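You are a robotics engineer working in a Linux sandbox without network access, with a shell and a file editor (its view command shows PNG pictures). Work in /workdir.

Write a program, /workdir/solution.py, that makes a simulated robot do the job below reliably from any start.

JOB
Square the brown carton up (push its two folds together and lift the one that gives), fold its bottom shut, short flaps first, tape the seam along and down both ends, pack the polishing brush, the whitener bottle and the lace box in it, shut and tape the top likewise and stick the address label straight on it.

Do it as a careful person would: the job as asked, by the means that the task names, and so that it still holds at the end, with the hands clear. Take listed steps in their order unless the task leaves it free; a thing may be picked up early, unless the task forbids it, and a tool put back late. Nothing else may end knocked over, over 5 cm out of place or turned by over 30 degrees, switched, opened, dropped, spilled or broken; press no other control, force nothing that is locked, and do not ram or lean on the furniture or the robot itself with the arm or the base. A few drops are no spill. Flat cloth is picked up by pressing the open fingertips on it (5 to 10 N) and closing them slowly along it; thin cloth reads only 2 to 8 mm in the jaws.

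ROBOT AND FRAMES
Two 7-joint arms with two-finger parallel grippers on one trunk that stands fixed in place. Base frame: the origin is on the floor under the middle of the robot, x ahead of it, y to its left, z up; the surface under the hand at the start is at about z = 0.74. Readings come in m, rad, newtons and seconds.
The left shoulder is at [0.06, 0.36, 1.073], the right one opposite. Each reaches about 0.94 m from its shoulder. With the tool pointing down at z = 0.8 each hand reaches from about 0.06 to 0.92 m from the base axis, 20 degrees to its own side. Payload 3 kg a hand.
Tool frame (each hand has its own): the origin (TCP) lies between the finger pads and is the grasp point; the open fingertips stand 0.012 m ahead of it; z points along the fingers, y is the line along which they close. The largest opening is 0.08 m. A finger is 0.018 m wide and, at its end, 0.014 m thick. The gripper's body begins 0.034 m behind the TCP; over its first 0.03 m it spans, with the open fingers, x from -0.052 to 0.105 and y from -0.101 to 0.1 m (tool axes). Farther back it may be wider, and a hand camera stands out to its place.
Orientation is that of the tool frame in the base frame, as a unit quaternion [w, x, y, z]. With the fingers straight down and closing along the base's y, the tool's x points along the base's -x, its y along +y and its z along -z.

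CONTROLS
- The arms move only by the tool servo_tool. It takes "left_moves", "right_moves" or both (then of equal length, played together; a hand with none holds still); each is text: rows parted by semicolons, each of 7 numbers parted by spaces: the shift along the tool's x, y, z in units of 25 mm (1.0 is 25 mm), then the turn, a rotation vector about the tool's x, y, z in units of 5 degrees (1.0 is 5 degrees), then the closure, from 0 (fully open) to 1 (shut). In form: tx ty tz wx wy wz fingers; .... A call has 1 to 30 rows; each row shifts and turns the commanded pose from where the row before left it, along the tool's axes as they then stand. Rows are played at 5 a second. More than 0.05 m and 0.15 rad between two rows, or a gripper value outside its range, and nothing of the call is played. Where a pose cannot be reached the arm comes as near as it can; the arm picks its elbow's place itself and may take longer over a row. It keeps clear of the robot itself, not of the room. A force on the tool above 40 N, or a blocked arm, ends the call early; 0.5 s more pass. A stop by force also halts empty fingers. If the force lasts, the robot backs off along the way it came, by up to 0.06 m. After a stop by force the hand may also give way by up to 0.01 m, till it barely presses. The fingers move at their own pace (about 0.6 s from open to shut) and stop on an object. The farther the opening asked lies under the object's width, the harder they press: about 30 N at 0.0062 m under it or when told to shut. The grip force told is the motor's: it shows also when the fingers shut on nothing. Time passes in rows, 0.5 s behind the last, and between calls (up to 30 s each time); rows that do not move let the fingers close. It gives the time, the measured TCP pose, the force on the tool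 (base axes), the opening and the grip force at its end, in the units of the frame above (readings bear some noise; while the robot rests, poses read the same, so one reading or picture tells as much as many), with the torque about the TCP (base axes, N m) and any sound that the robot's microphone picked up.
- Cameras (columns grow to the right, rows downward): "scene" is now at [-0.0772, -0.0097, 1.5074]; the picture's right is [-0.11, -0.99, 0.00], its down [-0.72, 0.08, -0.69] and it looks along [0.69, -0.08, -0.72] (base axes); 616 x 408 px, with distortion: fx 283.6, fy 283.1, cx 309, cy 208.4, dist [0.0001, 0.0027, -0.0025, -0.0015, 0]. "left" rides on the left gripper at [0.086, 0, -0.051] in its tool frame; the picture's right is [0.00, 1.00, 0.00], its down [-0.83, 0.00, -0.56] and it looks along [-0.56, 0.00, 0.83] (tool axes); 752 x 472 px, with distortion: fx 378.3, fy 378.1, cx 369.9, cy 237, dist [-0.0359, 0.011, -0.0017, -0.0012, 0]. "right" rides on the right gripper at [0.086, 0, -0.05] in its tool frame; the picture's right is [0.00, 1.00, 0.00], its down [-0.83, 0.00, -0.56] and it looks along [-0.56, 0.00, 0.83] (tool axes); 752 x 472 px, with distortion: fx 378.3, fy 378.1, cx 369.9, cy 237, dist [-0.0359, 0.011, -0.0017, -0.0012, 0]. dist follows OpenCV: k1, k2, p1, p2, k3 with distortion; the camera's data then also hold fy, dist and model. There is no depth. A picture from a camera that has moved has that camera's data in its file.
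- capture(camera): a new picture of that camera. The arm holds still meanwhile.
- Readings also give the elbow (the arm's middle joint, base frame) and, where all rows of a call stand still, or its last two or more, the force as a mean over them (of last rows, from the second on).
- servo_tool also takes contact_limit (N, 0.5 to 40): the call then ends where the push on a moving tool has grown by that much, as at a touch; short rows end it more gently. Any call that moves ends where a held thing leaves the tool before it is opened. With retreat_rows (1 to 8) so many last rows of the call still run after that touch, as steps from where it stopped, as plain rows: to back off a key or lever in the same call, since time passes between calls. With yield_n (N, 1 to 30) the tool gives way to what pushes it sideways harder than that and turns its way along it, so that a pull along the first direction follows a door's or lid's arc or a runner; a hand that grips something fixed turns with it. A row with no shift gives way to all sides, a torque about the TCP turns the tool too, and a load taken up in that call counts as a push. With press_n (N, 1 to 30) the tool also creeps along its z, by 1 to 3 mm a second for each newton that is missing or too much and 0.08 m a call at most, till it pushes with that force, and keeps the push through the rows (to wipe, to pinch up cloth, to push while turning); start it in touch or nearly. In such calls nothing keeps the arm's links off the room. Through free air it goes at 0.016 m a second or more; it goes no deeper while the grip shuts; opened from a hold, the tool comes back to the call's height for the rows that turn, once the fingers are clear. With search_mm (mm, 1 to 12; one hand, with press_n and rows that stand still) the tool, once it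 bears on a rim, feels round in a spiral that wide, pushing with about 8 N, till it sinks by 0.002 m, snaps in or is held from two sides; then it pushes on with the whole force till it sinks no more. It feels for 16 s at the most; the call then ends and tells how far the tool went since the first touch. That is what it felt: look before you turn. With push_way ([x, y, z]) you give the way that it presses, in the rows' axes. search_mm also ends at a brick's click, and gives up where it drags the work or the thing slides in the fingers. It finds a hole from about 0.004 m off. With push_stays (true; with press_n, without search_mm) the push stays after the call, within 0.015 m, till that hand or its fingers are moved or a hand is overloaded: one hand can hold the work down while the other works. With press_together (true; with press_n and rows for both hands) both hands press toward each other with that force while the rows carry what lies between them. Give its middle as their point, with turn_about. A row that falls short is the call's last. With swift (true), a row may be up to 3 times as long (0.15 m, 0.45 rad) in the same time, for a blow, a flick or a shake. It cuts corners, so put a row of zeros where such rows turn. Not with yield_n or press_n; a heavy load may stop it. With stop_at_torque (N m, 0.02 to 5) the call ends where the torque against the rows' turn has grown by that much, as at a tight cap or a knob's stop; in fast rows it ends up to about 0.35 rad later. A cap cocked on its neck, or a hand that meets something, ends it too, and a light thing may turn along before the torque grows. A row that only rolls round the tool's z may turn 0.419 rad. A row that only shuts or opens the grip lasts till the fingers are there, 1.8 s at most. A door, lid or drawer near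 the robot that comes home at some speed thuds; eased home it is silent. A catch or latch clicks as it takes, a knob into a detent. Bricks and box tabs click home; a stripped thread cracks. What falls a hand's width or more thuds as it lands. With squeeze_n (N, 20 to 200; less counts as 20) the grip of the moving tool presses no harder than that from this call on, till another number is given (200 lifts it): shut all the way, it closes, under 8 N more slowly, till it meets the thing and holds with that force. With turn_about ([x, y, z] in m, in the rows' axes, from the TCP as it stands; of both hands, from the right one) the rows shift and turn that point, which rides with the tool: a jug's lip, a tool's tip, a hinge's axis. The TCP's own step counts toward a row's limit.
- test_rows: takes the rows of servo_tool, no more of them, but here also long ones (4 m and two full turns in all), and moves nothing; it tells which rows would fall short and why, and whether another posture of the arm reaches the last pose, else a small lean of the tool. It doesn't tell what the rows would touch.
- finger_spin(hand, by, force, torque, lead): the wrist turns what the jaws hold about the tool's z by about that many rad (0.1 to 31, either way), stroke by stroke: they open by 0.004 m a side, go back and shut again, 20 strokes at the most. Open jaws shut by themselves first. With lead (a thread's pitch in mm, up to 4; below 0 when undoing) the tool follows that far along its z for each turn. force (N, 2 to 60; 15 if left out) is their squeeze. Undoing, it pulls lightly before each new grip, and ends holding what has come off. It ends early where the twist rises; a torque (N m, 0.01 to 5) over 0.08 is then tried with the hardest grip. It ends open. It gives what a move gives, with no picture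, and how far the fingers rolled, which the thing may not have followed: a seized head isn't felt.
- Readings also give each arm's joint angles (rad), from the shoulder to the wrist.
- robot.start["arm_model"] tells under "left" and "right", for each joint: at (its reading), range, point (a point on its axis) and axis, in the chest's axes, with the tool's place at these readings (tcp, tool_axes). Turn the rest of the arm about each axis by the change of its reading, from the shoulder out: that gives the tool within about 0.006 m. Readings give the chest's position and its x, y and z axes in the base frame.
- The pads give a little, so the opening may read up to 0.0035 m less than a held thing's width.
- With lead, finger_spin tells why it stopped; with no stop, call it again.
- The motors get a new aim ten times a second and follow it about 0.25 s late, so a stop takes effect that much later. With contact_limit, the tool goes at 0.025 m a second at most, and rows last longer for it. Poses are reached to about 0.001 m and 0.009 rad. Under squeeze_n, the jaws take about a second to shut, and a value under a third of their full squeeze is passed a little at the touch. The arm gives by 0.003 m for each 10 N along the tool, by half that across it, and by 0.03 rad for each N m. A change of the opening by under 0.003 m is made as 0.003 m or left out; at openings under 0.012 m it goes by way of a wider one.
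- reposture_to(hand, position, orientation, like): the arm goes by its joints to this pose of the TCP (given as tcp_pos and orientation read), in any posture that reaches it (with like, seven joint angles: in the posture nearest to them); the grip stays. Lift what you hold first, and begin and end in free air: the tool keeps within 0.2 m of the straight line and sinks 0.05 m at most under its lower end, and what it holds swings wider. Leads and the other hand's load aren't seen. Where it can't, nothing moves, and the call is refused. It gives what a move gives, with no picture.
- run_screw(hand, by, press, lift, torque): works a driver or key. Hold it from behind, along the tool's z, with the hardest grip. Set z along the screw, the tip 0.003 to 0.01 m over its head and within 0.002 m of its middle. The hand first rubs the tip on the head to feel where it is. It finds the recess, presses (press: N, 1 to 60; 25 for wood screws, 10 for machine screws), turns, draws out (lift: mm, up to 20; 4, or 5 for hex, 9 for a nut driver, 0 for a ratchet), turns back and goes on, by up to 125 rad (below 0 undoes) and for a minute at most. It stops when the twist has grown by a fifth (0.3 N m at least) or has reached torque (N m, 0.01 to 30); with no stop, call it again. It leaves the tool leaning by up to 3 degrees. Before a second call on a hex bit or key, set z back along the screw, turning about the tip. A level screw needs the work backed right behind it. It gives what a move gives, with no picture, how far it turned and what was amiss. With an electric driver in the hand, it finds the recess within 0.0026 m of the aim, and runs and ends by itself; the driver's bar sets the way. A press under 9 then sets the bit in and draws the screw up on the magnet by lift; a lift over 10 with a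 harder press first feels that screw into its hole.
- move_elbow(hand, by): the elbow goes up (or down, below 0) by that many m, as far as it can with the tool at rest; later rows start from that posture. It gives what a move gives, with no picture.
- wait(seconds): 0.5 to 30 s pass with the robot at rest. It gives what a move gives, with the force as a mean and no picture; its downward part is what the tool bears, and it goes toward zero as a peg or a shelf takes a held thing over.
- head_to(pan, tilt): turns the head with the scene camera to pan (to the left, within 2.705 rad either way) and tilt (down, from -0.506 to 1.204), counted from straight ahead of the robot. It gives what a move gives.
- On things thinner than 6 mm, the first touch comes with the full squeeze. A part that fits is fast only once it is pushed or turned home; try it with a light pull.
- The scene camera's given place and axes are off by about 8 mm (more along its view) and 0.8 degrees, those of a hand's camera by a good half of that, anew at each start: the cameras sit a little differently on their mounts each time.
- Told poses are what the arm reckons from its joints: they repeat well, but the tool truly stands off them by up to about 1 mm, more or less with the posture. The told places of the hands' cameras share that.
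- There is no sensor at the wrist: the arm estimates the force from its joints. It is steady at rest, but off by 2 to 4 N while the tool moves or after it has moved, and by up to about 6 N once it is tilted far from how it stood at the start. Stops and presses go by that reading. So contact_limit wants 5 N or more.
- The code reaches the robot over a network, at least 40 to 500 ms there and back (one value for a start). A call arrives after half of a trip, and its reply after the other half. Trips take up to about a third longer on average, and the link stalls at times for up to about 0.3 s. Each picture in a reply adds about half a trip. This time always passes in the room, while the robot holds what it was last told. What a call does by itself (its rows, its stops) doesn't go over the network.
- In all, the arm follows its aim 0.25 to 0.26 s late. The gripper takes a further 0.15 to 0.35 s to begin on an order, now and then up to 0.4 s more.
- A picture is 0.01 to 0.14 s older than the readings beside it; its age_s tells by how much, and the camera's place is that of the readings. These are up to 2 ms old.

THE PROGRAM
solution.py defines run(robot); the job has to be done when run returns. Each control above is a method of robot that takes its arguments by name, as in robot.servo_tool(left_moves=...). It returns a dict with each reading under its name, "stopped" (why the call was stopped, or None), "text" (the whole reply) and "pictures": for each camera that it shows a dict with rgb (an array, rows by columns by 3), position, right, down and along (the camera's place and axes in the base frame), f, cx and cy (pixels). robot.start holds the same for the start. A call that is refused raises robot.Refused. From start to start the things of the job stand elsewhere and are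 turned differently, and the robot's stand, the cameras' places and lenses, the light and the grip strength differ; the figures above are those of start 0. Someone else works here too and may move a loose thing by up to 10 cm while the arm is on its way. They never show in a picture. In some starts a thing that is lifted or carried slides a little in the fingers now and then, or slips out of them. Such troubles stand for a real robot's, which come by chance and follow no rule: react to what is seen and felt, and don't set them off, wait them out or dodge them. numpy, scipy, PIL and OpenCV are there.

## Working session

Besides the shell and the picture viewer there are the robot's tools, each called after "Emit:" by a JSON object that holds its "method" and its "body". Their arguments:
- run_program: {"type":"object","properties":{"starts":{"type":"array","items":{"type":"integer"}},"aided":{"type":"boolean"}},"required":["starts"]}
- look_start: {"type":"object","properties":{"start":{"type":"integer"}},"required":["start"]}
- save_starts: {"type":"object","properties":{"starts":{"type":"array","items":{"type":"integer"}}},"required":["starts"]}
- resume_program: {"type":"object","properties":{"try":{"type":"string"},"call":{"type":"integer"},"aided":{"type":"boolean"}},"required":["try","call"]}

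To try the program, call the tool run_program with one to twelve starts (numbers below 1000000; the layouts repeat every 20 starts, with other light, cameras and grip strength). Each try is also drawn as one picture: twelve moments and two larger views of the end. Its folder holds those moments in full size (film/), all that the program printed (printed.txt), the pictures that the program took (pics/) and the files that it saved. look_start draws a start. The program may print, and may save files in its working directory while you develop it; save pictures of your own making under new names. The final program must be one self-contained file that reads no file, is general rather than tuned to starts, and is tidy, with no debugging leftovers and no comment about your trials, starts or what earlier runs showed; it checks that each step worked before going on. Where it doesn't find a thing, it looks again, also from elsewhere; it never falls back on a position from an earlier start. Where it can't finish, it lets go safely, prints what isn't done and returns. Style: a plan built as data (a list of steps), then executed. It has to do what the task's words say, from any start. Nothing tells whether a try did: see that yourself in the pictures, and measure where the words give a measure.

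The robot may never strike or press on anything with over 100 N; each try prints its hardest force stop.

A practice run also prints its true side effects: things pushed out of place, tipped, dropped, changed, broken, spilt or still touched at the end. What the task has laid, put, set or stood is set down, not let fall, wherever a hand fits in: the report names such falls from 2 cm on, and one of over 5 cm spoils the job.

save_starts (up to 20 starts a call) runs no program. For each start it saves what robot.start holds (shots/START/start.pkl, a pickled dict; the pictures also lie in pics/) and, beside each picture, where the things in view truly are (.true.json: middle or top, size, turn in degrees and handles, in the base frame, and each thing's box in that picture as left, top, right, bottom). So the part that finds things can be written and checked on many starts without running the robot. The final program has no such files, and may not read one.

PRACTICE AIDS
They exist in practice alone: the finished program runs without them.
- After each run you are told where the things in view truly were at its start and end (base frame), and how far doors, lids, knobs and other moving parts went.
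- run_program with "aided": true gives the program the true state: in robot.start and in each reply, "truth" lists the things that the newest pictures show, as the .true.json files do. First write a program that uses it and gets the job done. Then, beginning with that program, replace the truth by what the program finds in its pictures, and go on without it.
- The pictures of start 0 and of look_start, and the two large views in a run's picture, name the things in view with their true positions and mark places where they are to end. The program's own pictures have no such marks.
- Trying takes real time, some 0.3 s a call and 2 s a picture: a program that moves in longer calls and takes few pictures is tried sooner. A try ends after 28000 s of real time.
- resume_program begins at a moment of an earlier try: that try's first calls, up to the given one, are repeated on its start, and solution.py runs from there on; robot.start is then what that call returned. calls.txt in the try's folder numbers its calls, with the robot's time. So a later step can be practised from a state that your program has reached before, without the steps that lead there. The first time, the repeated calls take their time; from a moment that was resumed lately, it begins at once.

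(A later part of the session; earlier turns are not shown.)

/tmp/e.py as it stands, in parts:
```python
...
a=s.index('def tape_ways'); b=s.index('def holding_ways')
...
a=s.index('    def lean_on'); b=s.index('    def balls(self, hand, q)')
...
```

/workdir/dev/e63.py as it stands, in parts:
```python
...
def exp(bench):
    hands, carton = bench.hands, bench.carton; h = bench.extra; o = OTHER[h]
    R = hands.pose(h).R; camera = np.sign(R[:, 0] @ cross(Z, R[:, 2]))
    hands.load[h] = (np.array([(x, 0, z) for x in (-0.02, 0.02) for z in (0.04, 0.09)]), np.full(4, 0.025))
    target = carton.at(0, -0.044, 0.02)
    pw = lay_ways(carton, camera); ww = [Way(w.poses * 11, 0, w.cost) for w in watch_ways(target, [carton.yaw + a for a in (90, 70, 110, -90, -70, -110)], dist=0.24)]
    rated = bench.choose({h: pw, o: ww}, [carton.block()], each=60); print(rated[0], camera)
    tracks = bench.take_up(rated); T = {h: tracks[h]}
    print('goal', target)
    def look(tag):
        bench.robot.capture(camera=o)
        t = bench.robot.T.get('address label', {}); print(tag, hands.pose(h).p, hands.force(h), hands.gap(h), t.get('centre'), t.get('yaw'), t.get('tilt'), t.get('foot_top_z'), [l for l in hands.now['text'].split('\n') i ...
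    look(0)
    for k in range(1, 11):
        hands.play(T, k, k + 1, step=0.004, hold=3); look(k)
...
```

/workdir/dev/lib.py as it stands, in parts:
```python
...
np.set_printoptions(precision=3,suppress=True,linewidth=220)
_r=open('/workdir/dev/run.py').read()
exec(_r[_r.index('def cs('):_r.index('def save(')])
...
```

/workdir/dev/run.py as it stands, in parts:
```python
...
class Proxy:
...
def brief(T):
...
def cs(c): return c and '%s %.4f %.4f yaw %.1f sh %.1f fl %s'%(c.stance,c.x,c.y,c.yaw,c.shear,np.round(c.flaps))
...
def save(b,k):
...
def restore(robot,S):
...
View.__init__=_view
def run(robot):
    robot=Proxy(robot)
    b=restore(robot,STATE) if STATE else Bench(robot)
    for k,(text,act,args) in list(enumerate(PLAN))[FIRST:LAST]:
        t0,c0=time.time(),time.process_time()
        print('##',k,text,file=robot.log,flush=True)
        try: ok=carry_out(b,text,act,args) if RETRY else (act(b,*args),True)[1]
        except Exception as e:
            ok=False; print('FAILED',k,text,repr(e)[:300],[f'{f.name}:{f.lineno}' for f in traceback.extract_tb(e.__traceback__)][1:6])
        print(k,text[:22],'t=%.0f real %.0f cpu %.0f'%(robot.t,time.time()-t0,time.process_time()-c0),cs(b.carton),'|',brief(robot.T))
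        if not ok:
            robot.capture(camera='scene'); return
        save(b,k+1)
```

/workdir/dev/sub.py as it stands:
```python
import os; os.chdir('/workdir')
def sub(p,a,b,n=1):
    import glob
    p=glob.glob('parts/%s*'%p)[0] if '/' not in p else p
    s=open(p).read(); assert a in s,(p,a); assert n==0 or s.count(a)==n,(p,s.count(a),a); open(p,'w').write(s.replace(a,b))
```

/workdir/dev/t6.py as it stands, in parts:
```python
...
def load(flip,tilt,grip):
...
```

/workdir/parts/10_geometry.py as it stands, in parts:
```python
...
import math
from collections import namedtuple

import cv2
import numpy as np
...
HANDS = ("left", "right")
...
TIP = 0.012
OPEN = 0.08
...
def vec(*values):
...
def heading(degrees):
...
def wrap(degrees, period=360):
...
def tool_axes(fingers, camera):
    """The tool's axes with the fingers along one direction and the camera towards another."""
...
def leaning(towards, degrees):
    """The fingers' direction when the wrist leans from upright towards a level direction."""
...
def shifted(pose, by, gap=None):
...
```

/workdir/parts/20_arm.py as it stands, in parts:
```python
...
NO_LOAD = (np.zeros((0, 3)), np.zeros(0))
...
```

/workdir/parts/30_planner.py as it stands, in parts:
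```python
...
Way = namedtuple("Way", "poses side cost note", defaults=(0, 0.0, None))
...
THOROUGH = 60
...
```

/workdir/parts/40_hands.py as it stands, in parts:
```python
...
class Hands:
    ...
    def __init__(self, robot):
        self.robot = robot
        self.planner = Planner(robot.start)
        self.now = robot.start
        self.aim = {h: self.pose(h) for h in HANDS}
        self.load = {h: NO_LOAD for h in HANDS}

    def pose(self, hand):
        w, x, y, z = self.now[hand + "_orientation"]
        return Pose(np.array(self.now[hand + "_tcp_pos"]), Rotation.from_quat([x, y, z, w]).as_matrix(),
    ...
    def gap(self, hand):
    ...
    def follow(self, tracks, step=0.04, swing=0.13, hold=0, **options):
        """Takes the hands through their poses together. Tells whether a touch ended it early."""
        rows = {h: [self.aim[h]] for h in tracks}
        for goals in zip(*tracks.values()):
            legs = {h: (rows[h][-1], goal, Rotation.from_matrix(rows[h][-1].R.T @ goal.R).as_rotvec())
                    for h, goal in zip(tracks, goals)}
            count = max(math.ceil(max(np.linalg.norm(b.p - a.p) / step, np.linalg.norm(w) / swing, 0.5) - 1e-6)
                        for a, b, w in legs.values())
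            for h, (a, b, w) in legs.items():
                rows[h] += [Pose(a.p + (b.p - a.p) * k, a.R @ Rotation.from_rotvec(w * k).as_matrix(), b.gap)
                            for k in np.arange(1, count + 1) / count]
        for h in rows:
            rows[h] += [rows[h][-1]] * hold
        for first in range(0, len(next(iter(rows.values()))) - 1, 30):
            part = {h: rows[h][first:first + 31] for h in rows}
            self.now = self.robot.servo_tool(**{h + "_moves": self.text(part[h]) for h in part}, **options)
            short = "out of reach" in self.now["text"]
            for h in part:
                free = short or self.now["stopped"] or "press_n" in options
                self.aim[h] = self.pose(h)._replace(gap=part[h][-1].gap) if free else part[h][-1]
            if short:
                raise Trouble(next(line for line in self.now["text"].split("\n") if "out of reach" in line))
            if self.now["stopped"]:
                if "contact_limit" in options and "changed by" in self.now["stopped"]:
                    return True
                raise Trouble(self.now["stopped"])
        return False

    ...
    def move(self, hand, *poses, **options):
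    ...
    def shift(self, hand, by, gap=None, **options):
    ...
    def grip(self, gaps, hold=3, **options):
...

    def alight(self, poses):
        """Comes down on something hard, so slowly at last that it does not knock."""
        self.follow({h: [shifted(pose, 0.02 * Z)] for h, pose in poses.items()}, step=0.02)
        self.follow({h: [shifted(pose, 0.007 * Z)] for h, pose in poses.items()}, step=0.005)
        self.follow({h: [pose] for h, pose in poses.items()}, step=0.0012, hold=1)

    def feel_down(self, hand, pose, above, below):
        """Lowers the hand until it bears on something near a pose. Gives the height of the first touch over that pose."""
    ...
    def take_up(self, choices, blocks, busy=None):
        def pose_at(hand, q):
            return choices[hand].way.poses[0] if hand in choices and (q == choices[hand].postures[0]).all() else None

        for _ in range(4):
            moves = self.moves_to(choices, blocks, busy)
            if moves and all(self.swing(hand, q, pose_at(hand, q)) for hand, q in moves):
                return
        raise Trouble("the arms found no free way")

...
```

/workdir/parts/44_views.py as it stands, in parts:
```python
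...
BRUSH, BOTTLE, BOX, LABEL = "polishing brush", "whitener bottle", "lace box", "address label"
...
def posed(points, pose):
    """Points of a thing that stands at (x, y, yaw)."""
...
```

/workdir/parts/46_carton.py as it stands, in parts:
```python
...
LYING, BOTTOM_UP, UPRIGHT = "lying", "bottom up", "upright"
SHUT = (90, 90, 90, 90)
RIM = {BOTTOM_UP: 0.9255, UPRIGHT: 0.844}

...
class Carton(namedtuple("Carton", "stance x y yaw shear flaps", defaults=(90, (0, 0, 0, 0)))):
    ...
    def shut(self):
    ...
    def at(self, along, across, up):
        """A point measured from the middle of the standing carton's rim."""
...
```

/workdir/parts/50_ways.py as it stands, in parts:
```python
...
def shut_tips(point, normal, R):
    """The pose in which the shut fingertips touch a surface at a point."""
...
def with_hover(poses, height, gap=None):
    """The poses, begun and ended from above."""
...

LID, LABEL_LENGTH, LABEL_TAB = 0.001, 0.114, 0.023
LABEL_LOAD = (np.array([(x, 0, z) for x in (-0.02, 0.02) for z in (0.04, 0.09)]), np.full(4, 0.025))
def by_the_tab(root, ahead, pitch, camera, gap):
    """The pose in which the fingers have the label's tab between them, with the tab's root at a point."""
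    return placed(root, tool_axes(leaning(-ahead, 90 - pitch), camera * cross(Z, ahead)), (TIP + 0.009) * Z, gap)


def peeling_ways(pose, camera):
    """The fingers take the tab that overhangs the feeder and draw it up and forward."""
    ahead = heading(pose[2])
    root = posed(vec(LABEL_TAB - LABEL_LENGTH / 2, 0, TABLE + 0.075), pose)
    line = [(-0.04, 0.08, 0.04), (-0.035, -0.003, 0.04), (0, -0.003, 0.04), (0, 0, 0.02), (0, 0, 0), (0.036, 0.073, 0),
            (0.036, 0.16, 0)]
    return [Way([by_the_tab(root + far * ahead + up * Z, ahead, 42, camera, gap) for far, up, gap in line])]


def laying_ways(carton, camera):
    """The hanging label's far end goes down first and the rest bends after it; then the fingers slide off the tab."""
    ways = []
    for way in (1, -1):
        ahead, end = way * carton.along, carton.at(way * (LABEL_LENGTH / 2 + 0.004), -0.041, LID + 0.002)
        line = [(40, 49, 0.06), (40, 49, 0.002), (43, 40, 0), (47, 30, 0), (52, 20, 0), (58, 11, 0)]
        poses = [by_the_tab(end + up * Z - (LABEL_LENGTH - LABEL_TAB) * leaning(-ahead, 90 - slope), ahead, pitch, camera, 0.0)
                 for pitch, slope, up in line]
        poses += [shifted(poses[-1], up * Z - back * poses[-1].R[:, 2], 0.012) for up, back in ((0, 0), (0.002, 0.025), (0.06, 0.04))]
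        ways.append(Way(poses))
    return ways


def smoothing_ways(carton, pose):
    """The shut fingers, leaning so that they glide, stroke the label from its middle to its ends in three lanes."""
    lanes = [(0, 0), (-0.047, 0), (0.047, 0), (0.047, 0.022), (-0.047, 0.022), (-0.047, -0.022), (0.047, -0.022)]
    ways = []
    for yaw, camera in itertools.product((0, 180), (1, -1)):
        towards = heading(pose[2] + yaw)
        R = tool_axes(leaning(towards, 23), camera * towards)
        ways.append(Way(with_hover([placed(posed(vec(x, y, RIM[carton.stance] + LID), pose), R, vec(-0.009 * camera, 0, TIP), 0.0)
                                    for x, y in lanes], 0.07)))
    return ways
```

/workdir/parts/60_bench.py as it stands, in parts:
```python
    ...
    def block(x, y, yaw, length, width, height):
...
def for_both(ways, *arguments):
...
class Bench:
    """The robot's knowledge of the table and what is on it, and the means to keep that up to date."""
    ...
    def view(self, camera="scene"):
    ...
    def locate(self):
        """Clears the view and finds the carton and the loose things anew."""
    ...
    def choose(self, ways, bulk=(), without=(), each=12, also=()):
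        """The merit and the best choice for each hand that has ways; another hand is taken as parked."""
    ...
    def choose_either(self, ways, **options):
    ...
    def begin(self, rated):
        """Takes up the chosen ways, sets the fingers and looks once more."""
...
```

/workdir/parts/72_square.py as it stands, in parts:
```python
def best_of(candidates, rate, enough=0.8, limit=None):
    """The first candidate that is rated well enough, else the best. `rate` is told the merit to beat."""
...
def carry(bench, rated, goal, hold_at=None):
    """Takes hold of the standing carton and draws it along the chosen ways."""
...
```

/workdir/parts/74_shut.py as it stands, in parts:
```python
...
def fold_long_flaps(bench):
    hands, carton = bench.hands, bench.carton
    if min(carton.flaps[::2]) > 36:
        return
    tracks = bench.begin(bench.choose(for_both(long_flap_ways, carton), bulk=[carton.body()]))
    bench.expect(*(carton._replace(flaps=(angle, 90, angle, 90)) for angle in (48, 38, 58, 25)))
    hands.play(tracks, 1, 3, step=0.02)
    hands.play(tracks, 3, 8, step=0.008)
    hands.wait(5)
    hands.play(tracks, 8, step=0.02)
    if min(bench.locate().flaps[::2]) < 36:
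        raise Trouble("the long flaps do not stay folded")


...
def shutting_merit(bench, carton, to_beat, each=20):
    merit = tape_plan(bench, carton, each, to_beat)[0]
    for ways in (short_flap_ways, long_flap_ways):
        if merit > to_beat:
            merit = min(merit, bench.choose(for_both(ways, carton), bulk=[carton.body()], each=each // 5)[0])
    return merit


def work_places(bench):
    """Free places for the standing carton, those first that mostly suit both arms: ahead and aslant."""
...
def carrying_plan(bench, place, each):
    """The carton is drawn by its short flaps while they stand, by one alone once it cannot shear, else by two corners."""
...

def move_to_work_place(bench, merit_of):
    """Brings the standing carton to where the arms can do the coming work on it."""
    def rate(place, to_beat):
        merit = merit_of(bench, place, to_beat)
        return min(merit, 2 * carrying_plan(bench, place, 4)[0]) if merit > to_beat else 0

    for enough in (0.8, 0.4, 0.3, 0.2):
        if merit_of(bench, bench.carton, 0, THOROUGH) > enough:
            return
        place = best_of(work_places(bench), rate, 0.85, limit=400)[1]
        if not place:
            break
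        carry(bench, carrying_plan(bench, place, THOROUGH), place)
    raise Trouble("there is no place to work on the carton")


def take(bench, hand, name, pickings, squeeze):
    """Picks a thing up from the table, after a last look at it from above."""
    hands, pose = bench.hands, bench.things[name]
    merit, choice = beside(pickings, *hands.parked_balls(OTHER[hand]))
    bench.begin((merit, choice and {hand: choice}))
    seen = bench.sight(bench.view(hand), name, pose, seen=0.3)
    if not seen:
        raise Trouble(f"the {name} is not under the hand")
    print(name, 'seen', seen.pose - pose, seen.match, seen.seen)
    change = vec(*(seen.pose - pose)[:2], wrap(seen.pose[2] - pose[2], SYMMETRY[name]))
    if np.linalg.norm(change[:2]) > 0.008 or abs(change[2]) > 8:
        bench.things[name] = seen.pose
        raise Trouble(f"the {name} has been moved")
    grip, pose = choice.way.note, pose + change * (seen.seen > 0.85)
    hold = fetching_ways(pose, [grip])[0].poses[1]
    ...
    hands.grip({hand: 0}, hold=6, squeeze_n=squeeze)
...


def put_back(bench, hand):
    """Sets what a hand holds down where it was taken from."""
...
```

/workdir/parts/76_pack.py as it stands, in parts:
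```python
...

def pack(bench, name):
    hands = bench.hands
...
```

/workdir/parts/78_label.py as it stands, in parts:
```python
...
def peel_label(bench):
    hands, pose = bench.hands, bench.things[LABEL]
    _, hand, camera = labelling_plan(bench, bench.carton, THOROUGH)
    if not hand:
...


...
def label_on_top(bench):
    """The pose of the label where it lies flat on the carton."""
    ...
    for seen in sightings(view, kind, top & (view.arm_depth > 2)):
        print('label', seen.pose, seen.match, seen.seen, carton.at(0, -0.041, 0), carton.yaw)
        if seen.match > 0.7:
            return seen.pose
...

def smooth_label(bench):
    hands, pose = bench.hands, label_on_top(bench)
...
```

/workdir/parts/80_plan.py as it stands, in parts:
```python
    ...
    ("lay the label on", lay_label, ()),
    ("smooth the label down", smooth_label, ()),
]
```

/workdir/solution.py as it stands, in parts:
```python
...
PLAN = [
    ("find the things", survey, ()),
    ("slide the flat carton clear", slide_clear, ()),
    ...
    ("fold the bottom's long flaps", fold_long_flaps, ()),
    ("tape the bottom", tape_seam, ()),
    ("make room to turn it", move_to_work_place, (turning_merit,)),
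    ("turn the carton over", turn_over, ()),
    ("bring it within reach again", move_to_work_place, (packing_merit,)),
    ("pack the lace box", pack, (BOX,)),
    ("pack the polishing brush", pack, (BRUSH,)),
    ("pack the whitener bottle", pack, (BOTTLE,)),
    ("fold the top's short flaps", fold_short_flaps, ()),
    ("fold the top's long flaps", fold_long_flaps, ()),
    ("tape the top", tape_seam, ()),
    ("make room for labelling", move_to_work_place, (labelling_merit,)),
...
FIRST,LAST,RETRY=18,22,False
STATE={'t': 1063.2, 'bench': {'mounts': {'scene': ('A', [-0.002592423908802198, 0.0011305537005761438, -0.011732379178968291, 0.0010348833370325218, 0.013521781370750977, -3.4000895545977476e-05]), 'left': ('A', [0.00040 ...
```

Emit:
{"method": "resume_program", "body": {"try": "061_start5", "call": 451, "aided": true}}

```text
start 5: the program ran to its end; ended at 1154 s after 44 calls; force stops 0; side effects: none; picture: runs/064_start5/film.png
truly, at the start (base frame, m): brown carton middle [0.514, -0.248, 0.742], turned -89.0 degrees; polishing brush middle [0.385, -0.021, 0.759], turned -164.0 degrees; brown carton inside top [0.469, -0.249, 0.828], turned -89.0 degrees; whitener bottle middle [0.37, 0.09, 0.775], turned -24.0 degrees; lace box middle [0.462, 0.131, 0.755], turned 178.0 degrees; address label middle [0.523, -0.015, 0.815], turned -87.0 degrees; label feeder middle [0.549, -0.013, 0.777], turned -87.0 degrees; brown carton back bottom flap middle [0.423, -0.42, 0.752], turned to 0.0 degrees (shut 90.0, open 0.0); brown carton front bottom flap middle [0.42, -0.25, 0.742], turned to 0.0 degrees (shut 90.0, open 0.0); brown carton left bottom flap middle [0.423, -0.215, 0.749], turned to 0.0 degrees (shut 90.0, open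 0.0); brown carton back wall middle [0.517, -0.418, 0.752], turned to 178.0 degrees (shut 90.0, open 0.0); brown carton left wall middle [0.513, -0.213, 0.749], turned to 2.0 degrees (shut 90.0, open 0.0); brown carton back top flap middle [0.61, -0.416, 0.752], turned to 0.0 degrees (shut 90.0, open 0.0); brown carton front top flap middle [0.608, -0.247, 0.742], turned to 0.0 degrees (shut 90.0, open 0.0); brown carton left top flap middle [0.603, -0.212, 0.749], turned to 0.0 degrees (shut 90.0, open 0.0); steel rod middle [0.505, 0.302, 0.762], turned 0.0 degrees
truly, at the end (base frame, m): brown carton middle [0.313, -0.205, 0.792], turned 51.0 degrees; address label middle [0.342, -0.237, 0.845], turned 141.0 degrees; brown carton back top flap middle [0.414, -0.287, 0.843], turned to 90.4 degrees (shut 90.0, open 0.0); brown carton left top flap middle [0.33, -0.321, 0.836], turned to 94.0 degrees (shut 90.0, open 0.0); brown carton front top flap middle [0.346, -0.232, 0.843], turned to 90.5 degrees (shut 90.0, open 0.0); brown carton right top flap middle [0.43, -0.199, 0.837], turned to 93.4 degrees (shut 90.0, open 0.0); brown carton back wall middle [0.448, -0.314, 0.792], turned to 90.4 degrees (shut 90.0, open 0.0); brown carton left wall middle [0.303, -0.354, 0.792], turned to 89.6 degrees (shut 90.0, open 0.0); steel rod middle [0.505, 0.404, 0.762], turned 0.0 degrees; steel rod middle [0.505, 0.37, 0.762], turned 0.0 degrees; steel rod middle [0.505, 0.438, 0.762], turned 0.0 degrees
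truly, parts that move: brown carton back bottom flap turns from 90 (shut) to 0 (open) degrees: 0 at the start, 0 to 0 on the way, 0 at the end; brown carton front bottom flap turns from 90 (shut) to 0 (open) degrees: 0 at the start, 0 to 0 on the way, 0 at the end; brown carton left bottom flap turns from 90 (shut) to 0 (open) degrees: 0 at the start, 0 to 0 on the way, 0 at the end; brown carton back wall turns from 90 (shut) to 0 (open) degrees: 178 at the start, 90.4 to 178 on the way, 90.4 at the end; brown carton left wall turns from 90 (shut) to 0 (open) degrees: 2 at the start, 2 to 89.6 on the way, 89.6 at the end; brown carton back top flap turns from 90 (shut) to 0 (open) degrees: 0 at the start, 0 to 90.5 on the way, 90.4 at the end; brown carton front top flap turns from 90 (shut) to 0 (open) degrees: 0 at the start, 0 to 90.5 on the way, 90.5 at the end; brown carton left top flap turns from 90 (shut) to 0 (open) degrees: 0 at the start, 0 to 94.1 on the way, 94 at the end
18 make room for labellin t=1063 real 0 cpu 0 upright 0.4175 -0.2402 yaw -130.6 sh 90.0 fl [89. 90. 90. 90.] | None None/None 
19 peel the label off t=1086 real 21 cpu 1 upright 0.4175 -0.2402 yaw -130.6 sh 90.0 fl [89. 90. 90. 90.] | [0.357, -0.185, 0.792] 49.0/90 RTF=94 FTF=90 BTF=90 LTF=94 LW=90
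label [   0.384   -0.213 -130.297] 0.96875 1.068524806802934 [ 0.387 -0.211  0.844] -130.84997774445276
20 lay the label on t=1114 real 36 cpu 2 upright 0.4184 -0.2382 yaw -130.8 sh 90.0 fl [87. 89. 90. 89.] | [0.358, -0.183, 0.792] 49.0/90 LTF=94 BTF=90 FTF=90 LW=90 RTF=94
label [   0.384   -0.213 -129.925] 0.9606557377049181 1.072482576598738 [ 0.388 -0.211  0.844] -130.91263564388473
height 0.006000000000000005
label [   0.34    -0.235 -129.11 ] 0.9452662721893491 1.0830642284916898 [ 0.343 -0.233  0.844] -128.9856490025281
21 smooth the label down t=1152 real 51 cpu 3 upright 0.3752 -0.2587 yaw -129.0 sh 90.0 fl [86. 88. 90. 88.] | [0.313, -0.205, 0.792] 51.0/90 BTF=90 LTF=94 FTF=90 RTF=93 LW=90
```

```bash
cd /workdir; python3 dev/lg.py 064 19 21 170 | grep -v "capture\|^[0-9.]* rp"
```

```text
## 19 peel the label off
1071.5 {L3} l p[.431 -.020 .908] F[.3 1.4 .5] g40.0/0 r p[.421 -.399 1.200] F[.2 .8 .2] g58.0/0
1074.4 {L6} l p[.436 -.020 .826] F[.2 1.9 .7] g40.0/0 r p[.421 -.399 1.200] F[.1 .6 -2.2] g58.0/0
1076.9 {L9} l p[.470 -.018 .828] F[-1.5 2.1 -1.4] g20.0/1 r p[.421 -.399 1.200] F[.1 .5 -2.2] g58.0/0
1079.2 {L6 'squeeze_n': 200} l p[.470 -.018 .836] F[-3.9 6.2 17.8] g.8/46 r p[.420 -.399 1.200] F[-.9 1.3 -2.0] g58.0/0
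1083.4 {L17} l p[.506 -.016 .901] F[-.4 2.4 -2.6] g.3/45 r p[.421 -.399 1.200] F[-1.4 .5 -2.2] g58.0/0
1085.9 {L9} l p[.506 -.016 .988] F[.9 .7 -2.2] g.3/45 r p[.421 -.399 1.200] F[-1.4 .5 -2.1] g58.0/0
## 20 lay the label on
1094.0 {L3} l p[.396 -.202 .988] F[.3 -.4 .6] g.3/44 r p[.421 -.399 1.200] F[.0 1.0 -.7] g58.0/0
1097.0 {L8} l p[.395 -.202 .930] F[-1.1 -.5 1.5] g.3/44 r p[.421 -.399 1.200] F[-.7 .8 -.9] g58.0/0
1101.3 {L18} l p[.412 -.183 .881] F[-.5 -.9 1.9] g.3/45 r p[.421 -.4 1.200] F[.7 -.3 .4] g58.0/0
1103.2 {L4} l p[.412 -.183 .882] F[.1 -.5 1.9] g12.2/0 r p[.421 -.4 1.200] F[.7 -.4 .4] g58.0/0
1105.8 {L9} l p[.420 -.173 .904] F[-1.3 -1.4 .2] g12.2/0 r p[.421 -.4 1.200] F[1.0 .3 -.2] g58.0/0
1107.5 {L5} l p[.426 -.167 .975] F[-.4 .0 -.8] g12.2/0 r p[.421 -.400 1.200] F[-.5 1.9 .2] g58.0/0
## 21 smooth the label down
1124.0 {L3} l p[.392 -.204 .922] F[-.8 -.4 .8] g.0/33 r p[.420 -.400 1.200] F[-1.2 .4 .2] g58.0/0
1126.9 {L8} l p[.392 -.202 .859] F[-.4 -.2 .9] g.0/33 r p[.420 -.400 1.200] F[-1.0 .2 -.1] g58.0/0
1128.0 {L2} l p[.392 -.203 .858] F[-1.2 .7 4.7] g.0/33 r p[.420 -.400 1.200] F[-1.0 .0 -.1] g58.0/0
1129.2 {L2} l p[.392 -.203 .858] F[-3.0 3.1 10.9] g.0/34 r p[.420 -.4 1.200] F[-1.1 .0 -.1] g58.0/0
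1130.4 {L2} l p[.392 -.203 .858] F[-3.6 3.7 13.0] g.0/33 r p[.420 -.4 1.200] F[-1.0 .1 -.1] g58.0/0
1132.5 {L7} l p[.422 -.169 .859] F[-3.5 -4.9 11.6] g.0/33 r p[.420 -.400 1.200] F[-1.0 .1 -.1] g58.0/0
1135.8 {L13} l p[.365 -.238 .858] F[3.7 4.6 10.1] g.0/33 r p[.420 -.4 1.200] F[-.9 .7 .4] g58.0/0
1137.3 {L4} l p[.377 -.253 .858] F[-5.8 3.8 12.1] g.0/33 r p[.420 -.4 1.200] F[-.9 .5 .4] g58.0/0
1140.7 {L13} l p[.438 -.184 .858] F[-2.8 -7.2 10.7] g.0/34 r p[.420 -.400 1.200] F[-1.0 .5 .4] g58.0/0
1142.8 {L7} l p[.408 -.155 .858] F[4.8 -4.0 9.9] g.0/33 r p[.420 -.400 1.200] F[-.8 .6 .4] g58.0/0
1146.2 {L13} l p[.348 -.224 .858] F[3.7 4.5 10.4] g.0/33 r p[.420 -.4 1.200] F[-.8 .6 .4] g58.0/0
1147.7 {L4} l p[.346 -.224 .921] F[.1 .5 -.5] g.0/33 r p[.421 -.400 1.200] F[-.4 .9 .5] g58.0/0
```

```bash
cd /workdir; python3 - <<'EOF'
exec(open('/workdir/dev/sub.py').read())
sub('50','LID, LABEL_LENGTH, LABEL_TAB = 0.001, 0.114, 0.023','LID, LABEL_LENGTH, LABEL_TAB = 0.001, 0.114, 0.03')
sub('50','(TIP + 0.009) * Z, gap)','(TIP + 0.016) * Z, gap)')
sub('50','(-0.035, -0.003, 0.04), (0, -0.003, 0.04), (0, 0, 0.02)','(-0.035, -0.006, 0.04), (0, -0.006, 0.04), (0, 0, 0.02)')
sub('50','way * (LABEL_LENGTH / 2 + 0.004)','way * LABEL_LENGTH / 2')
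s=open('parts/50_ways.py').read(); i=s.index('def smoothing_ways')
s=s[:i]+'''def dabbing_ways(carton, pose):
    """The shut fingers press the label down along its middle and at its corners. A stroke would drag the carton."""
    spots = [(x, 0) for x in (0, -0.023, -0.046, 0.023, 0.046)] + [(x, y) for x in (0.046, -0.046) for y in (0.022, -0.022)]
    ways = []
    for yaw, lean in itertools.product(range(0, 360, 90), (0, 25)):
        R = tool_axes(leaning(heading(pose[2] + yaw), lean), heading(pose[2] + yaw))
        poses = [shut_tips(posed(vec(x, y, RIM[carton.stance] + LID), pose), Z, R) for x, y in spots]
        ways.append(Way(with_hover(poses, 0.07), cost=0.01 * lean))
    return ways
'''
open('parts/50_ways.py','w').write(s)
s=open('parts/78_label.py').read(); i=s.index('def smooth_label')
s=s[:i]+'''def press_label(bench):
    hands, pose = bench.hands, label_on_top(bench)
    rated = bench.choose_either(dabbing_ways(bench.carton, pose), bulk=[bench.carton.block()], each=THOROUGH)
    (hand, poses), = bench.begin(rated).items()
    height = hands.feel_down(hand, poses[1], 0.008, 0.012)
    dabs = [shifted(dab, (height + up) * Z) for dab in poses[1:-1] for up in (0.008, -0.005, -0.005, -0.005, 0.008)]
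    hands.move(hand, *dabs[1:], step=0.005)
    hands.move(hand, poses[-1], step=0.02)
    if abs(wrap(label_on_top(bench)[2] - bench.carton.yaw, 180)) > 6:
        print("The label sits askew.")
'''
open('parts/78_label.py','w').write(s)
sub('80','("smooth the label down", smooth_label, ())','("press the label down", press_label, ())')
EOF
./mk.py from 061 18 22
```

```text
runs/061_start5 1063.2 ['450 1063.2 s reposture_to\n']
```

Emit:
{"method": "resume_program", "body": {"try": "061_start5", "call": 451, "aided": true}}

```text
start 5: the program ran to its end; ended at 1172 s after 44 calls; force stops 0; side effects: none; picture: runs/065_start5/film.png
truly, at the start (base frame, m): brown carton middle [0.514, -0.248, 0.742], turned -89.0 degrees; polishing brush middle [0.385, -0.021, 0.759], turned -164.0 degrees; brown carton inside top [0.469, -0.249, 0.828], turned -89.0 degrees; whitener bottle middle [0.37, 0.09, 0.775], turned -24.0 degrees; lace box middle [0.462, 0.131, 0.755], turned 178.0 degrees; address label middle [0.523, -0.015, 0.815], turned -87.0 degrees; label feeder middle [0.549, -0.013, 0.777], turned -87.0 degrees; brown carton back bottom flap middle [0.423, -0.42, 0.752], turned to 0.0 degrees (shut 90.0, open 0.0); brown carton front bottom flap middle [0.42, -0.25, 0.742], turned to 0.0 degrees (shut 90.0, open 0.0); brown carton left bottom flap middle [0.423, -0.215, 0.749], turned to 0.0 degrees (shut 90.0, open 0.0); brown carton back wall middle [0.517, -0.418, 0.752], turned to 178.0 degrees (shut 90.0, open 0.0); brown carton left wall middle [0.513, -0.213, 0.749], turned to 2.0 degrees (shut 90.0, open 0.0); brown carton back top flap middle [0.61, -0.416, 0.752], turned to 0.0 degrees (shut 90.0, open 0.0);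 brown carton front top flap middle [0.608, -0.247, 0.742], turned to 0.0 degrees (shut 90.0, open 0.0); brown carton left top flap middle [0.603, -0.212, 0.749], turned to 0.0 degrees (shut 90.0, open 0.0); steel rod middle [0.505, 0.302, 0.762], turned 0.0 degrees
truly, at the end (base frame, m): brown carton middle [0.357, -0.186, 0.792], turned 49.0 degrees; address label middle [0.388, -0.217, 0.845], turned 140.0 degrees; brown carton left top flap middle [0.372, -0.302, 0.836], turned to 93.8 degrees (shut 90.0, open 0.0); brown carton back top flap middle [0.457, -0.27, 0.843], turned to 90.4 degrees (shut 90.0, open 0.0); brown carton front top flap middle [0.39, -0.214, 0.843], turned to 90.5 degrees (shut 90.0, open 0.0); brown carton left wall middle [0.345, -0.335, 0.792], turned to 89.6 degrees (shut 90.0, open 0.0); brown carton back wall middle [0.49, -0.298, 0.792], turned to 90.4 degrees (shut 90.0, open 0.0); brown carton right top flap middle [0.475, -0.182, 0.837], turned to 93.2 degrees (shut 90.0, open 0.0); steel rod middle [0.505, 0.404, 0.762], turned 0.0 degrees; steel rod middle [0.505, 0.37, 0.762], turned 0.0 degrees; steel rod middle [0.505, 0.438, 0.762], turned 0.0 degrees
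truly, parts that move: brown carton back bottom flap turns from 90 (shut) to 0 (open) degrees: 0 at the start, 0 to 0 on the way, 0 at the end; brown carton front bottom flap turns from 90 (shut) to 0 (open) degrees: 0 at the start, 0 to 0 on the way, 0 at the end; brown carton left bottom flap turns from 90 (shut) to 0 (open) degrees: 0 at the start, 0 to 0 on the way, 0 at the end; brown carton back wall turns from 90 (shut) to 0 (open) degrees: 178 at the start, 90.4 to 178 on the way, 90.4 at the end; brown carton left wall turns from 90 (shut) to 0 (open) degrees: 2 at the start, 2 to 89.6 on the way, 89.6 at the end; brown carton back top flap turns from 90 (shut) to 0 (open) degrees: 0 at the start, 0 to 90.5 on the way, 90.4 at the end; brown carton front top flap turns from 90 (shut) to 0 (open) degrees: 0 at the start, 0 to 90.5 on the way, 90.5 at the end; brown carton left top flap turns from 90 (shut) to 0 (open) degrees: 0 at the start, 0 to 94.1 on the way, 93.8 at the end
18 make room for labellin t=1063 real 0 cpu 0 upright 0.4175 -0.2402 yaw -130.6 sh 90.0 fl [89. 90. 90. 90.] | None None/None 
19 peel the label off t=1086 real 20 cpu 1 upright 0.4175 -0.2402 yaw -130.6 sh 90.0 fl [89. 90. 90. 90.] | [0.357, -0.185, 0.792] 49.0/90 RTF=94 FTF=90 BTF=90 LTF=94 LW=90
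label [   0.384   -0.212 -130.861] 0.9464285714285714 1.0877094590489407 [ 0.386 -0.213  0.844] -130.5286241591605
20 lay the label on t=1114 real 34 cpu 2 upright 0.4171 -0.2397 yaw -130.5 sh 90.0 fl [87. 89. 90. 89.] | [0.357, -0.184, 0.792] 49.0/90 LTF=94 BTF=90 FTF=90 LW=90 RTF=94
label [   0.384   -0.213 -130.071] 0.9588138385502472 1.063231706463209 [ 0.386 -0.213  0.844] -130.73254966841162
label [   0.384   -0.214 -130.52 ] 0.9196850393700787 1.125562038845821 [ 0.387 -0.214  0.844] -130.88019734889176
21 press the label down t=1170 real 49 cpu 3 upright 0.4176 -0.2410 yaw -130.9 sh 90.0 fl [87. 88. 90. 88.] | [0.357, -0.186, 0.792] 49.0/90 LTF=94 BTF=90 FTF=90 LW=90 RTF=93
```

```bash
cd /workdir; python3 dev/lg.py 065 19 21 110 | grep -v "capture\|^[0-9.]* rp"
```

```text
## 19 peel the label off
OTHER POSTURE [ .73  .16  .17  2.4  -1.58  .67  .74] [.787 .157 .113 2.405 -1.574 .665 .744]
1071.5 {L3} l p[.433 -.019 .913] F[2.0 1.7 .1] g40.0/0 r p[.421 -.4 1.200] F[.1 -.1 .7] g58.0/0
1074.4 {L6} l p[.437 -.019 .827] F[.7 1.5 .4] g40.0/0 r p[.421 -.399 1.200] F[-.8 -.1 -1.3] g58.0/0
1077.1 {L10} l p[.470 -.018 .833] F[-4.4 2.1 -1.5] g20.3/1 r p[.421 -.4 1.200] F[-.1 .3 -.3] g58.0/0
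1079.3 {L6 'squeeze_n': 200} l p[.471 -.018 .839] F[-5.4 4.6 13.1] g.3/44 r p[.420 -.399 1.200] F[-.5 .8 -.4] 
1083.4 {L17} l p[.508 -.016 .906] F[.3 2.1 -1.0] g.3/44 r p[.421 -.399 1.200] F[-1.0 .7 .0] g58.0/0
1086.0 {L9} l p[.508 -.016 .993] F[.9 1.1 -1.7] g.3/44 r p[.421 -.4 1.200] F[.6 .2 -.5] g58.0/0
## 20 lay the label on
1094.1 {L3} l p[.399 -.198 .987] F[.8 -.7 .0] g.3/44 r p[.421 -.399 1.200] F[-.4 1.4 .0] g58.0/0
1097.0 {L8} l p[.398 -.198 .929] F[-.5 -.4 2.1] g.3/44 r p[.421 -.4 1.200] F[-.4 2.1 -.2] g58.0/0
1101.1 {L17} l p[.412 -.183 .886] F[-.9 -.6 1.9] g.3/43 r p[.421 -.4 1.200] F[-.9 .5 1.2] g58.0/0
1103.0 {L4} l p[.412 -.183 .886] F[-.3 -.2 2.0] g12.2/0 r p[.421 -.4 1.200] F[-.8 .7 1.2] g58.0/0
1105.6 {L9} l p[.420 -.173 .909] F[-.4 -.3 -.7] g12.2/0 r p[.421 -.399 1.200] F[-.8 .8 1.1] g58.0/0
1107.3 {L5} l p[.426 -.167 .979] F[-.3 .0 -.3] g12.2/0 r p[.421 -.399 1.200] F[-.7 1.2 .5] g58.0/0
## 21 press the label down
OTHER POSTURE [ .48 -.07  .    2.05 -.03  1.16 -.64] [.424 -.07 .054 2.051 -.026 1.161 -.642]
1125.1 {L3} l p[.384 -.212 .927] F[-.1 -.2 -.4] g.0/33 r p[.421 -.399 1.200] F[-.4 .5 .2] g58.0/0
1128.0 {L8} l p[.384 -.212 .864] F[.8 -.2 .7] g.0/33 r p[.421 -.4 1.200] F[-.4 .4 .2] g58.0/0
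1129.2 {L2} l p[.384 -.212 .861] F[.0 .5 .8] g.0/33 r p[.421 -.4 1.200] F[-.4 .5 .2] g58.0/0
1130.3 {L2} l p[.384 -.212 .858] F[.7 -.7 1.1] g.0/33 r p[.421 -.4 1.200] F[-.4 .4 .2] g58.0/0
1131.5 {L2} l p[.384 -.213 .856] F[.5 1.6 3.0] g.0/33 r p[.421 -.399 1.200] F[-.4 .5 .2] g58.0/0
1132.6 {L2} l p[.384 -.213 .856] F[-.3 3.3 7.7] g.0/33 r p[.420 -.399 1.200] F[-.4 .5 .2] g58.0/0
1139.3 {L30} l p[.413 -.177 .856] F[-1.0 2.3 6.2] g.0/33 r p[.420 -.399 1.200] F[-.4 .5 .2] g58.0/0
1146.1 {L30} l p[.354 -.247 .859] F[.1 1.2 1.0] g.0/33 r p[.421 -.4 1.200] F[-1.0 -.1 .9] g58.0/0
1152.8 {L30} l p[.337 -.233 .859] F[-.6 -.4 1.5] g.0/34 r p[.421 -.399 1.200] F[-.8 .0 .4] g58.0/0
1159.5 {L30} l p[.431 -.191 .856] F[-.2 2.0 4.3] g.0/33 r p[.421 -.399 1.200] F[-1.1 -.2 .2] g58.0/0
1164.9 {L23} l p[.397 -.163 .863] F[.8 .4 -.8] g.0/33 r p[.421 -.4 1.200] F[-1.0 -.3 .2] g58.0/0
1166.4 {L4} l p[.397 -.162 .926] F[.2 .8 .4] g.0/33 r p[.421 -.4 1.200] F[-.5 -.4 -.4] g58.0/0
```

```bash
cd /workdir
python3 - <<'EOF'
exec(open('/workdir/dev/sub.py').read())
sub('10','from collections import namedtuple\n','from collections import namedtuple\nfrom functools import partial\n')
sub('40','''        self.load = {h: NO_LOAD for h in HANDS}

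''','''        self.load = {h: NO_LOAD for h in HANDS}
        self.trail = []

''')
sub('40','''            short = "out of reach" in self.now["text"]
            for h in part:
                free = short or self.now["stopped"] or "press_n" in options
                self.aim[h] = self.pose(h)._replace(gap=part[h][-1].gap) if free else part[h][-1]
''','''            short = "out of reach" in self.now["text"]
            passed = [{**self.aim, **dict(zip(part, poses))} for poses in zip(*part.values())]
            if short or self.now["stopped"]:
                del passed[1 + np.argmin([sum(math.dist(aims[h].p, self.pose(h).p) for h in part) for aims in passed]):]
                passed.append({**passed[-1], **{h: self.pose(h)._replace(gap=passed[-1][h].gap) for h in part}})
            self.trail += passed[:-1]
            self.aim = passed[-1]
''')
sub('40','''    def alight(self, poses):''','''    def back_out(self, holding):
        """Goes back along the way that the hands came from free air; those that hold something stay shut."""
        trail, self.trail = self.trail[::-1], []
        if trail:
            self.follow({h: [aims[h]._replace(gap=0.0) if h in holding else aims[h] for aims in trail] for h in HANDS})

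    def alight(self, poses):''')
sub('40','''        for _ in range(4):
            moves = self.moves_to''','''        self.trail = []
        for _ in range(4):
            moves = self.moves_to''')
sub('74','''def move_to_work_place(bench, merit_of):
    """Brings the standing carton to where the arms can do the coming work on it."""''','''def make_room(merit_of, wanted, bench):
    """Brings the standing carton to where the arms can do the coming work on it."""''')
sub('74','for enough in (0.8, 0.4, 0.3, 0.2):','for enough in (wanted, 0.3, 0.2, 0.1):')
sub('74','''        place = best_of(work_places(bench), rate, 0.85, limit=400)[1]
        if not place:
            break
        carry(bench, carrying_plan(bench, place, THOROUGH), place)
''','''        merit, place = best_of(work_places(bench), rate, 0.85, limit=400)
        if merit > here:
            carry(bench, carrying_plan(bench, place, THOROUGH), place)
        elif here > 0.1:
            return
''')
sub('74','''        if merit_of(bench, bench.carton, 0, THOROUGH) > enough:
''','''        here = merit_of(bench, bench.carton, 0, THOROUGH)
        if here > enough:
''')
sub('74','''    hands, carton = bench.hands, bench.carton
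    tracks = bench.begin(bench.choose(for_both(short_flap_ways''','''    hands, carton = bench.hands, bench.carton
    if max(carton.flaps[::2]) > 20:
        return
    tracks = bench.begin(bench.choose(for_both(short_flap_ways''')
sub('74','''    for ways in (short_flap_ways, long_flap_ways):
        if merit > to_beat:''','''    for ways in (short_flap_ways, long_flap_ways):
        if merit > to_beat and min(carton.flaps[::2]) <= FOLDED:''')
sub('74','if min(carton.flaps[::2]) > 36:','if min(carton.flaps[::2]) > FOLDED:')
sub('74','if min(bench.locate().flaps[::2]) < 36:','if min(bench.locate().flaps[::2]) <= FOLDED:')
sub('46','SHUT = (90, 90, 90, 90)\n','SHUT, FOLDED = (90, 90, 90, 90), 36\n')
sub('76','def pack(bench, name):','def pack(name, bench):')
sub('76','    bench.view(hand)\n','',2)
sub('78','''    hands, pose = bench.hands, bench.things[LABEL]
    _, hand''','''    if LABEL not in bench.things:
        return
    hands, pose = bench.hands, bench.things[LABEL]
    _, hand''')
sub('78','(0.008, -0.005, -0.005, -0.005, 0.008)','(0.008, -0.006, -0.006, -0.006, 0.008)')
sub('78',"""        print('label', seen.pose, seen.match, seen.seen, carton.at(0, -0.041, 0), carton.yaw)\n""",'')
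EOF
cat > parts/80_plan.py <<'EOF'


# ---------------------------------------------------------------- the plan

ROOMY, WORKABLE, TRIES = 0.8, 0.2, 4

PLAN = [
    ("find the things", [survey]),
    ("square the carton up", [slide_clear, open_carton, stand_up, true_up]),
    ("fold the bottom shut", [partial(make_room, shutting_merit, ROOMY), fold_short_flaps, fold_long_flaps]),
    ("tape the bottom", [partial(make_room, shutting_merit, WORKABLE), tape_seam]),
    ("turn the carton over", [partial(make_room, turning_merit, ROOMY), turn_over]),
    ("pack the lace box", [partial(make_room, packing_merit, ROOMY), partial(pack, BOX)]),
    ("pack the polishing brush", [partial(make_room, packing_merit, WORKABLE), partial(pack, BRUSH)]),
    ("pack the whitener bottle", [partial(make_room, packing_merit, WORKABLE), partial(pack, BOTTLE)]),
    ("fold the top shut", [partial(make_room, shutting_merit, WORKABLE), fold_short_flaps, fold_long_flaps]),
    ("tape the top", [partial(make_room, shutting_merit, WORKABLE), tape_seam]),
    ("lay the label on", [partial(make_room, labelling_merit, 2 * WORKABLE), peel_label, lay_label]),
    ("press the label down", [press_label]),
]


def let_go(bench):
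    """After a mishap: draws the hands back, sets down what they hold and looks at everything anew."""
    hands = bench.hands
    try:
        hands.back_out(bench.held)
    except (Trouble, bench.robot.Refused) as trouble:
        print(f"The hands could not go back the way they came: {trouble}")
        hands.grip({h: 0.0 if h in bench.held else min(hands.gap(h) + 0.02, OPEN) for h in HANDS})
    for hand in HANDS:
        if hands.pose(hand).p[2] < 1.0:
            hands.shift(hand, 0.07 * Z, step=0.015)
    for hand, (name, _, pose) in list(bench.held.items()):
        if hands.gap(hand) < (0.0001 if name == LABEL else 0.01):
            print(f"The {name} has slipped out of the {hand} hand.")
            del bench.held[hand]
            bench.things[name], hands.load[hand] = pose, NO_LOAD
        elif name != LABEL:
            put_back(bench, hand)
    if bench.carton:
        bench.locate()


def carry_out(bench, text, acts):
    """Does one step of the plan, beginning it again after a mishap. Tells whether it is done."""
    for _ in range(TRIES):
        try:
            for act in acts:
                bench.hands.trail = []
                act(bench)
            return True
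        except (Trouble, bench.robot.Refused) as trouble:
            print(f"Trouble while trying to {text}: {trouble}")
        try:
            let_go(bench)
        except (Trouble, bench.robot.Refused) as trouble:
            print(f"Trouble while letting go: {trouble}")
    return False


def run(robot):
    bench = Bench(robot)
    for done, (text, acts) in enumerate(PLAN):
        if not carry_out(bench, text, acts):
            print("Not done: " + "; ".join(text for text, _ in PLAN[done:]))
            return
    print("The carton is packed, taped and labelled.")
EOF
python3 - <<'EOF'
s=open('/workdir/dev/run.py').read()
i=s.index('def run(robot):')
s=s[:i]+'''def name_of(act): return act.__name__ if hasattr(act,'__name__') else act.func.__name__
def run(robot):
    robot=Proxy(robot)
    b=restore(robot,STATE) if STATE else Bench(robot)
    def logged(k,act):
        def g(b):
            t0,c0=time.time(),time.process_time()
            print('##',k,name_of(act),file=robot.log,flush=True)
            try: act(b)
            except Exception as e:
                msg=('FAILED',k,name_of(act),'t=%.0f'%robot.t,repr(e)[:200],[f'{f.name}:{f.lineno}' for f in traceback.extract_tb(e.__traceback__)][1:6])
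                print(*msg); print(*msg,file=robot.log,flush=True); robot.capture(camera='scene'); raise
            finally: print('#=',k,name_of(act),'t=%.0f real %.0f cpu %.0f'%(robot.t,time.time()-t0,time.process_time()-c0),cs(b.carton),'|',brief(robot.T),file=robot.log,flush=True)
        return g
    for k,(text,acts) in list(enumerate(PLAN))[FIRST:LAST]:
        acts=[logged(k,a) for a in acts]
        try: ok=carry_out(b,text,acts) if RETRY else ([a(b) for a in acts],True)[1]
        except Exception as e: ok=False; print(repr(e)[:200],[f'{f.name}:{f.lineno}' for f in traceback.extract_tb(e.__traceback__)][-3:])
        if not ok: print('GAVE UP at',k,text); return
        save(b,k+1)
    print('ALL DONE',cs(b.carton),'|',brief(robot.T))
'''
open('/workdir/dev/run.py','w').write(s)
EOF
grep -n "print(" parts/7*.py; sed -n 30,62p parts/40_hands.py
```

```text
parts/74_shut.py:112:    print(name, 'seen', seen.pose - pose, seen.match, seen.seen)
parts/78_label.py:77:        print("The label sits askew.")
        self.now = self.robot.wait(seconds=seconds)

    def follow(self, tracks, step=0.04, swing=0.13, hold=0, **options):
        """Takes the hands through their poses together. Tells whether a touch ended it early."""
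        rows = {h: [self.aim[h]] for h in tracks}
        for goals in zip(*tracks.values()):
            legs = {h: (rows[h][-1], goal, Rotation.from_matrix(rows[h][-1].R.T @ goal.R).as_rotvec())
                    for h, goal in zip(tracks, goals)}
            count = max(math.ceil(max(np.linalg.norm(b.p - a.p) / step, np.linalg.norm(w) / swing, 0.5) - 1e-6)
                        for a, b, w in legs.values())
            for h, (a, b, w) in legs.items():
                rows[h] += [Pose(a.p + (b.p - a.p) * k, a.R @ Rotation.from_rotvec(w * k).as_matrix(), b.gap)
                            for k in np.arange(1, count + 1) / count]
        for h in rows:
            rows[h] += [rows[h][-1]] * hold
        for first in range(0, len(next(iter(rows.values()))) - 1, 30):
            part = {h: rows[h][first:first + 31] for h in rows}
            self.now = self.robot.servo_tool(**{h + "_moves": self.text(part[h]) for h in part}, **options)
            short = "out of reach" in self.now["text"]
            passed = [{**self.aim, **dict(zip(part, poses))} for poses in zip(*part.values())]
            if short or self.now["stopped"]:
                del passed[1 + np.argmin([sum(math.dist(aims[h].p, self.pose(h).p) for h in part) for aims in passed]):]
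                passed.append({**passed[-1], **{h: self.pose(h)._replace(gap=passed[-1][h].gap) for h in part}})
            self.trail += passed[:-1]
            self.aim = passed[-1]
            if short:
                raise Trouble(next(line for line in self.now["text"].split("\n") if "out of reach" in line))
            if self.now["stopped"]:
                if "contact_limit" in options and "changed by" in self.now["stopped"]:
                    return True
                raise Trouble(self.now["stopped"])
        return False
```

```bash
cd /workdir; python3 - <<'EOF'
exec(open('/workdir/dev/sub.py').read())
sub('40','''                del passed[1 + np.argmin([sum(math.dist(aims[h].p, self.pose(h).p) for h in part) for aims in passed]):]
''','''                del passed[2 + np.argmin([sum(math.dist(aims[h].p, self.pose(h).p) for h in part) for aims in passed[1:]]):]
''')
sub('40','''                passed.append({**passed[-1], **{h: self.pose(h)._replace(gap=passed[-1][h].gap) for h in part}})
''','''                passed[-1].update({h: self.pose(h)._replace(gap=passed[-1][h].gap) for h in part})
''')
sub('74',"""    print(name, 'seen', seen.pose - pose, seen.match, seen.seen)\n""","""    print(name, 'seen', seen.pose - pose, seen.match, seen.seen, file=bench.robot.log)\n""")
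EOF
./mk.py 0 12 retry; nproc; ls /workdir/runs | tail -2; df -h /workdir | tail -1
```

```text
2
064_start5
065_start5
/dev/vda        252G  2.1G   80G   3% /
```

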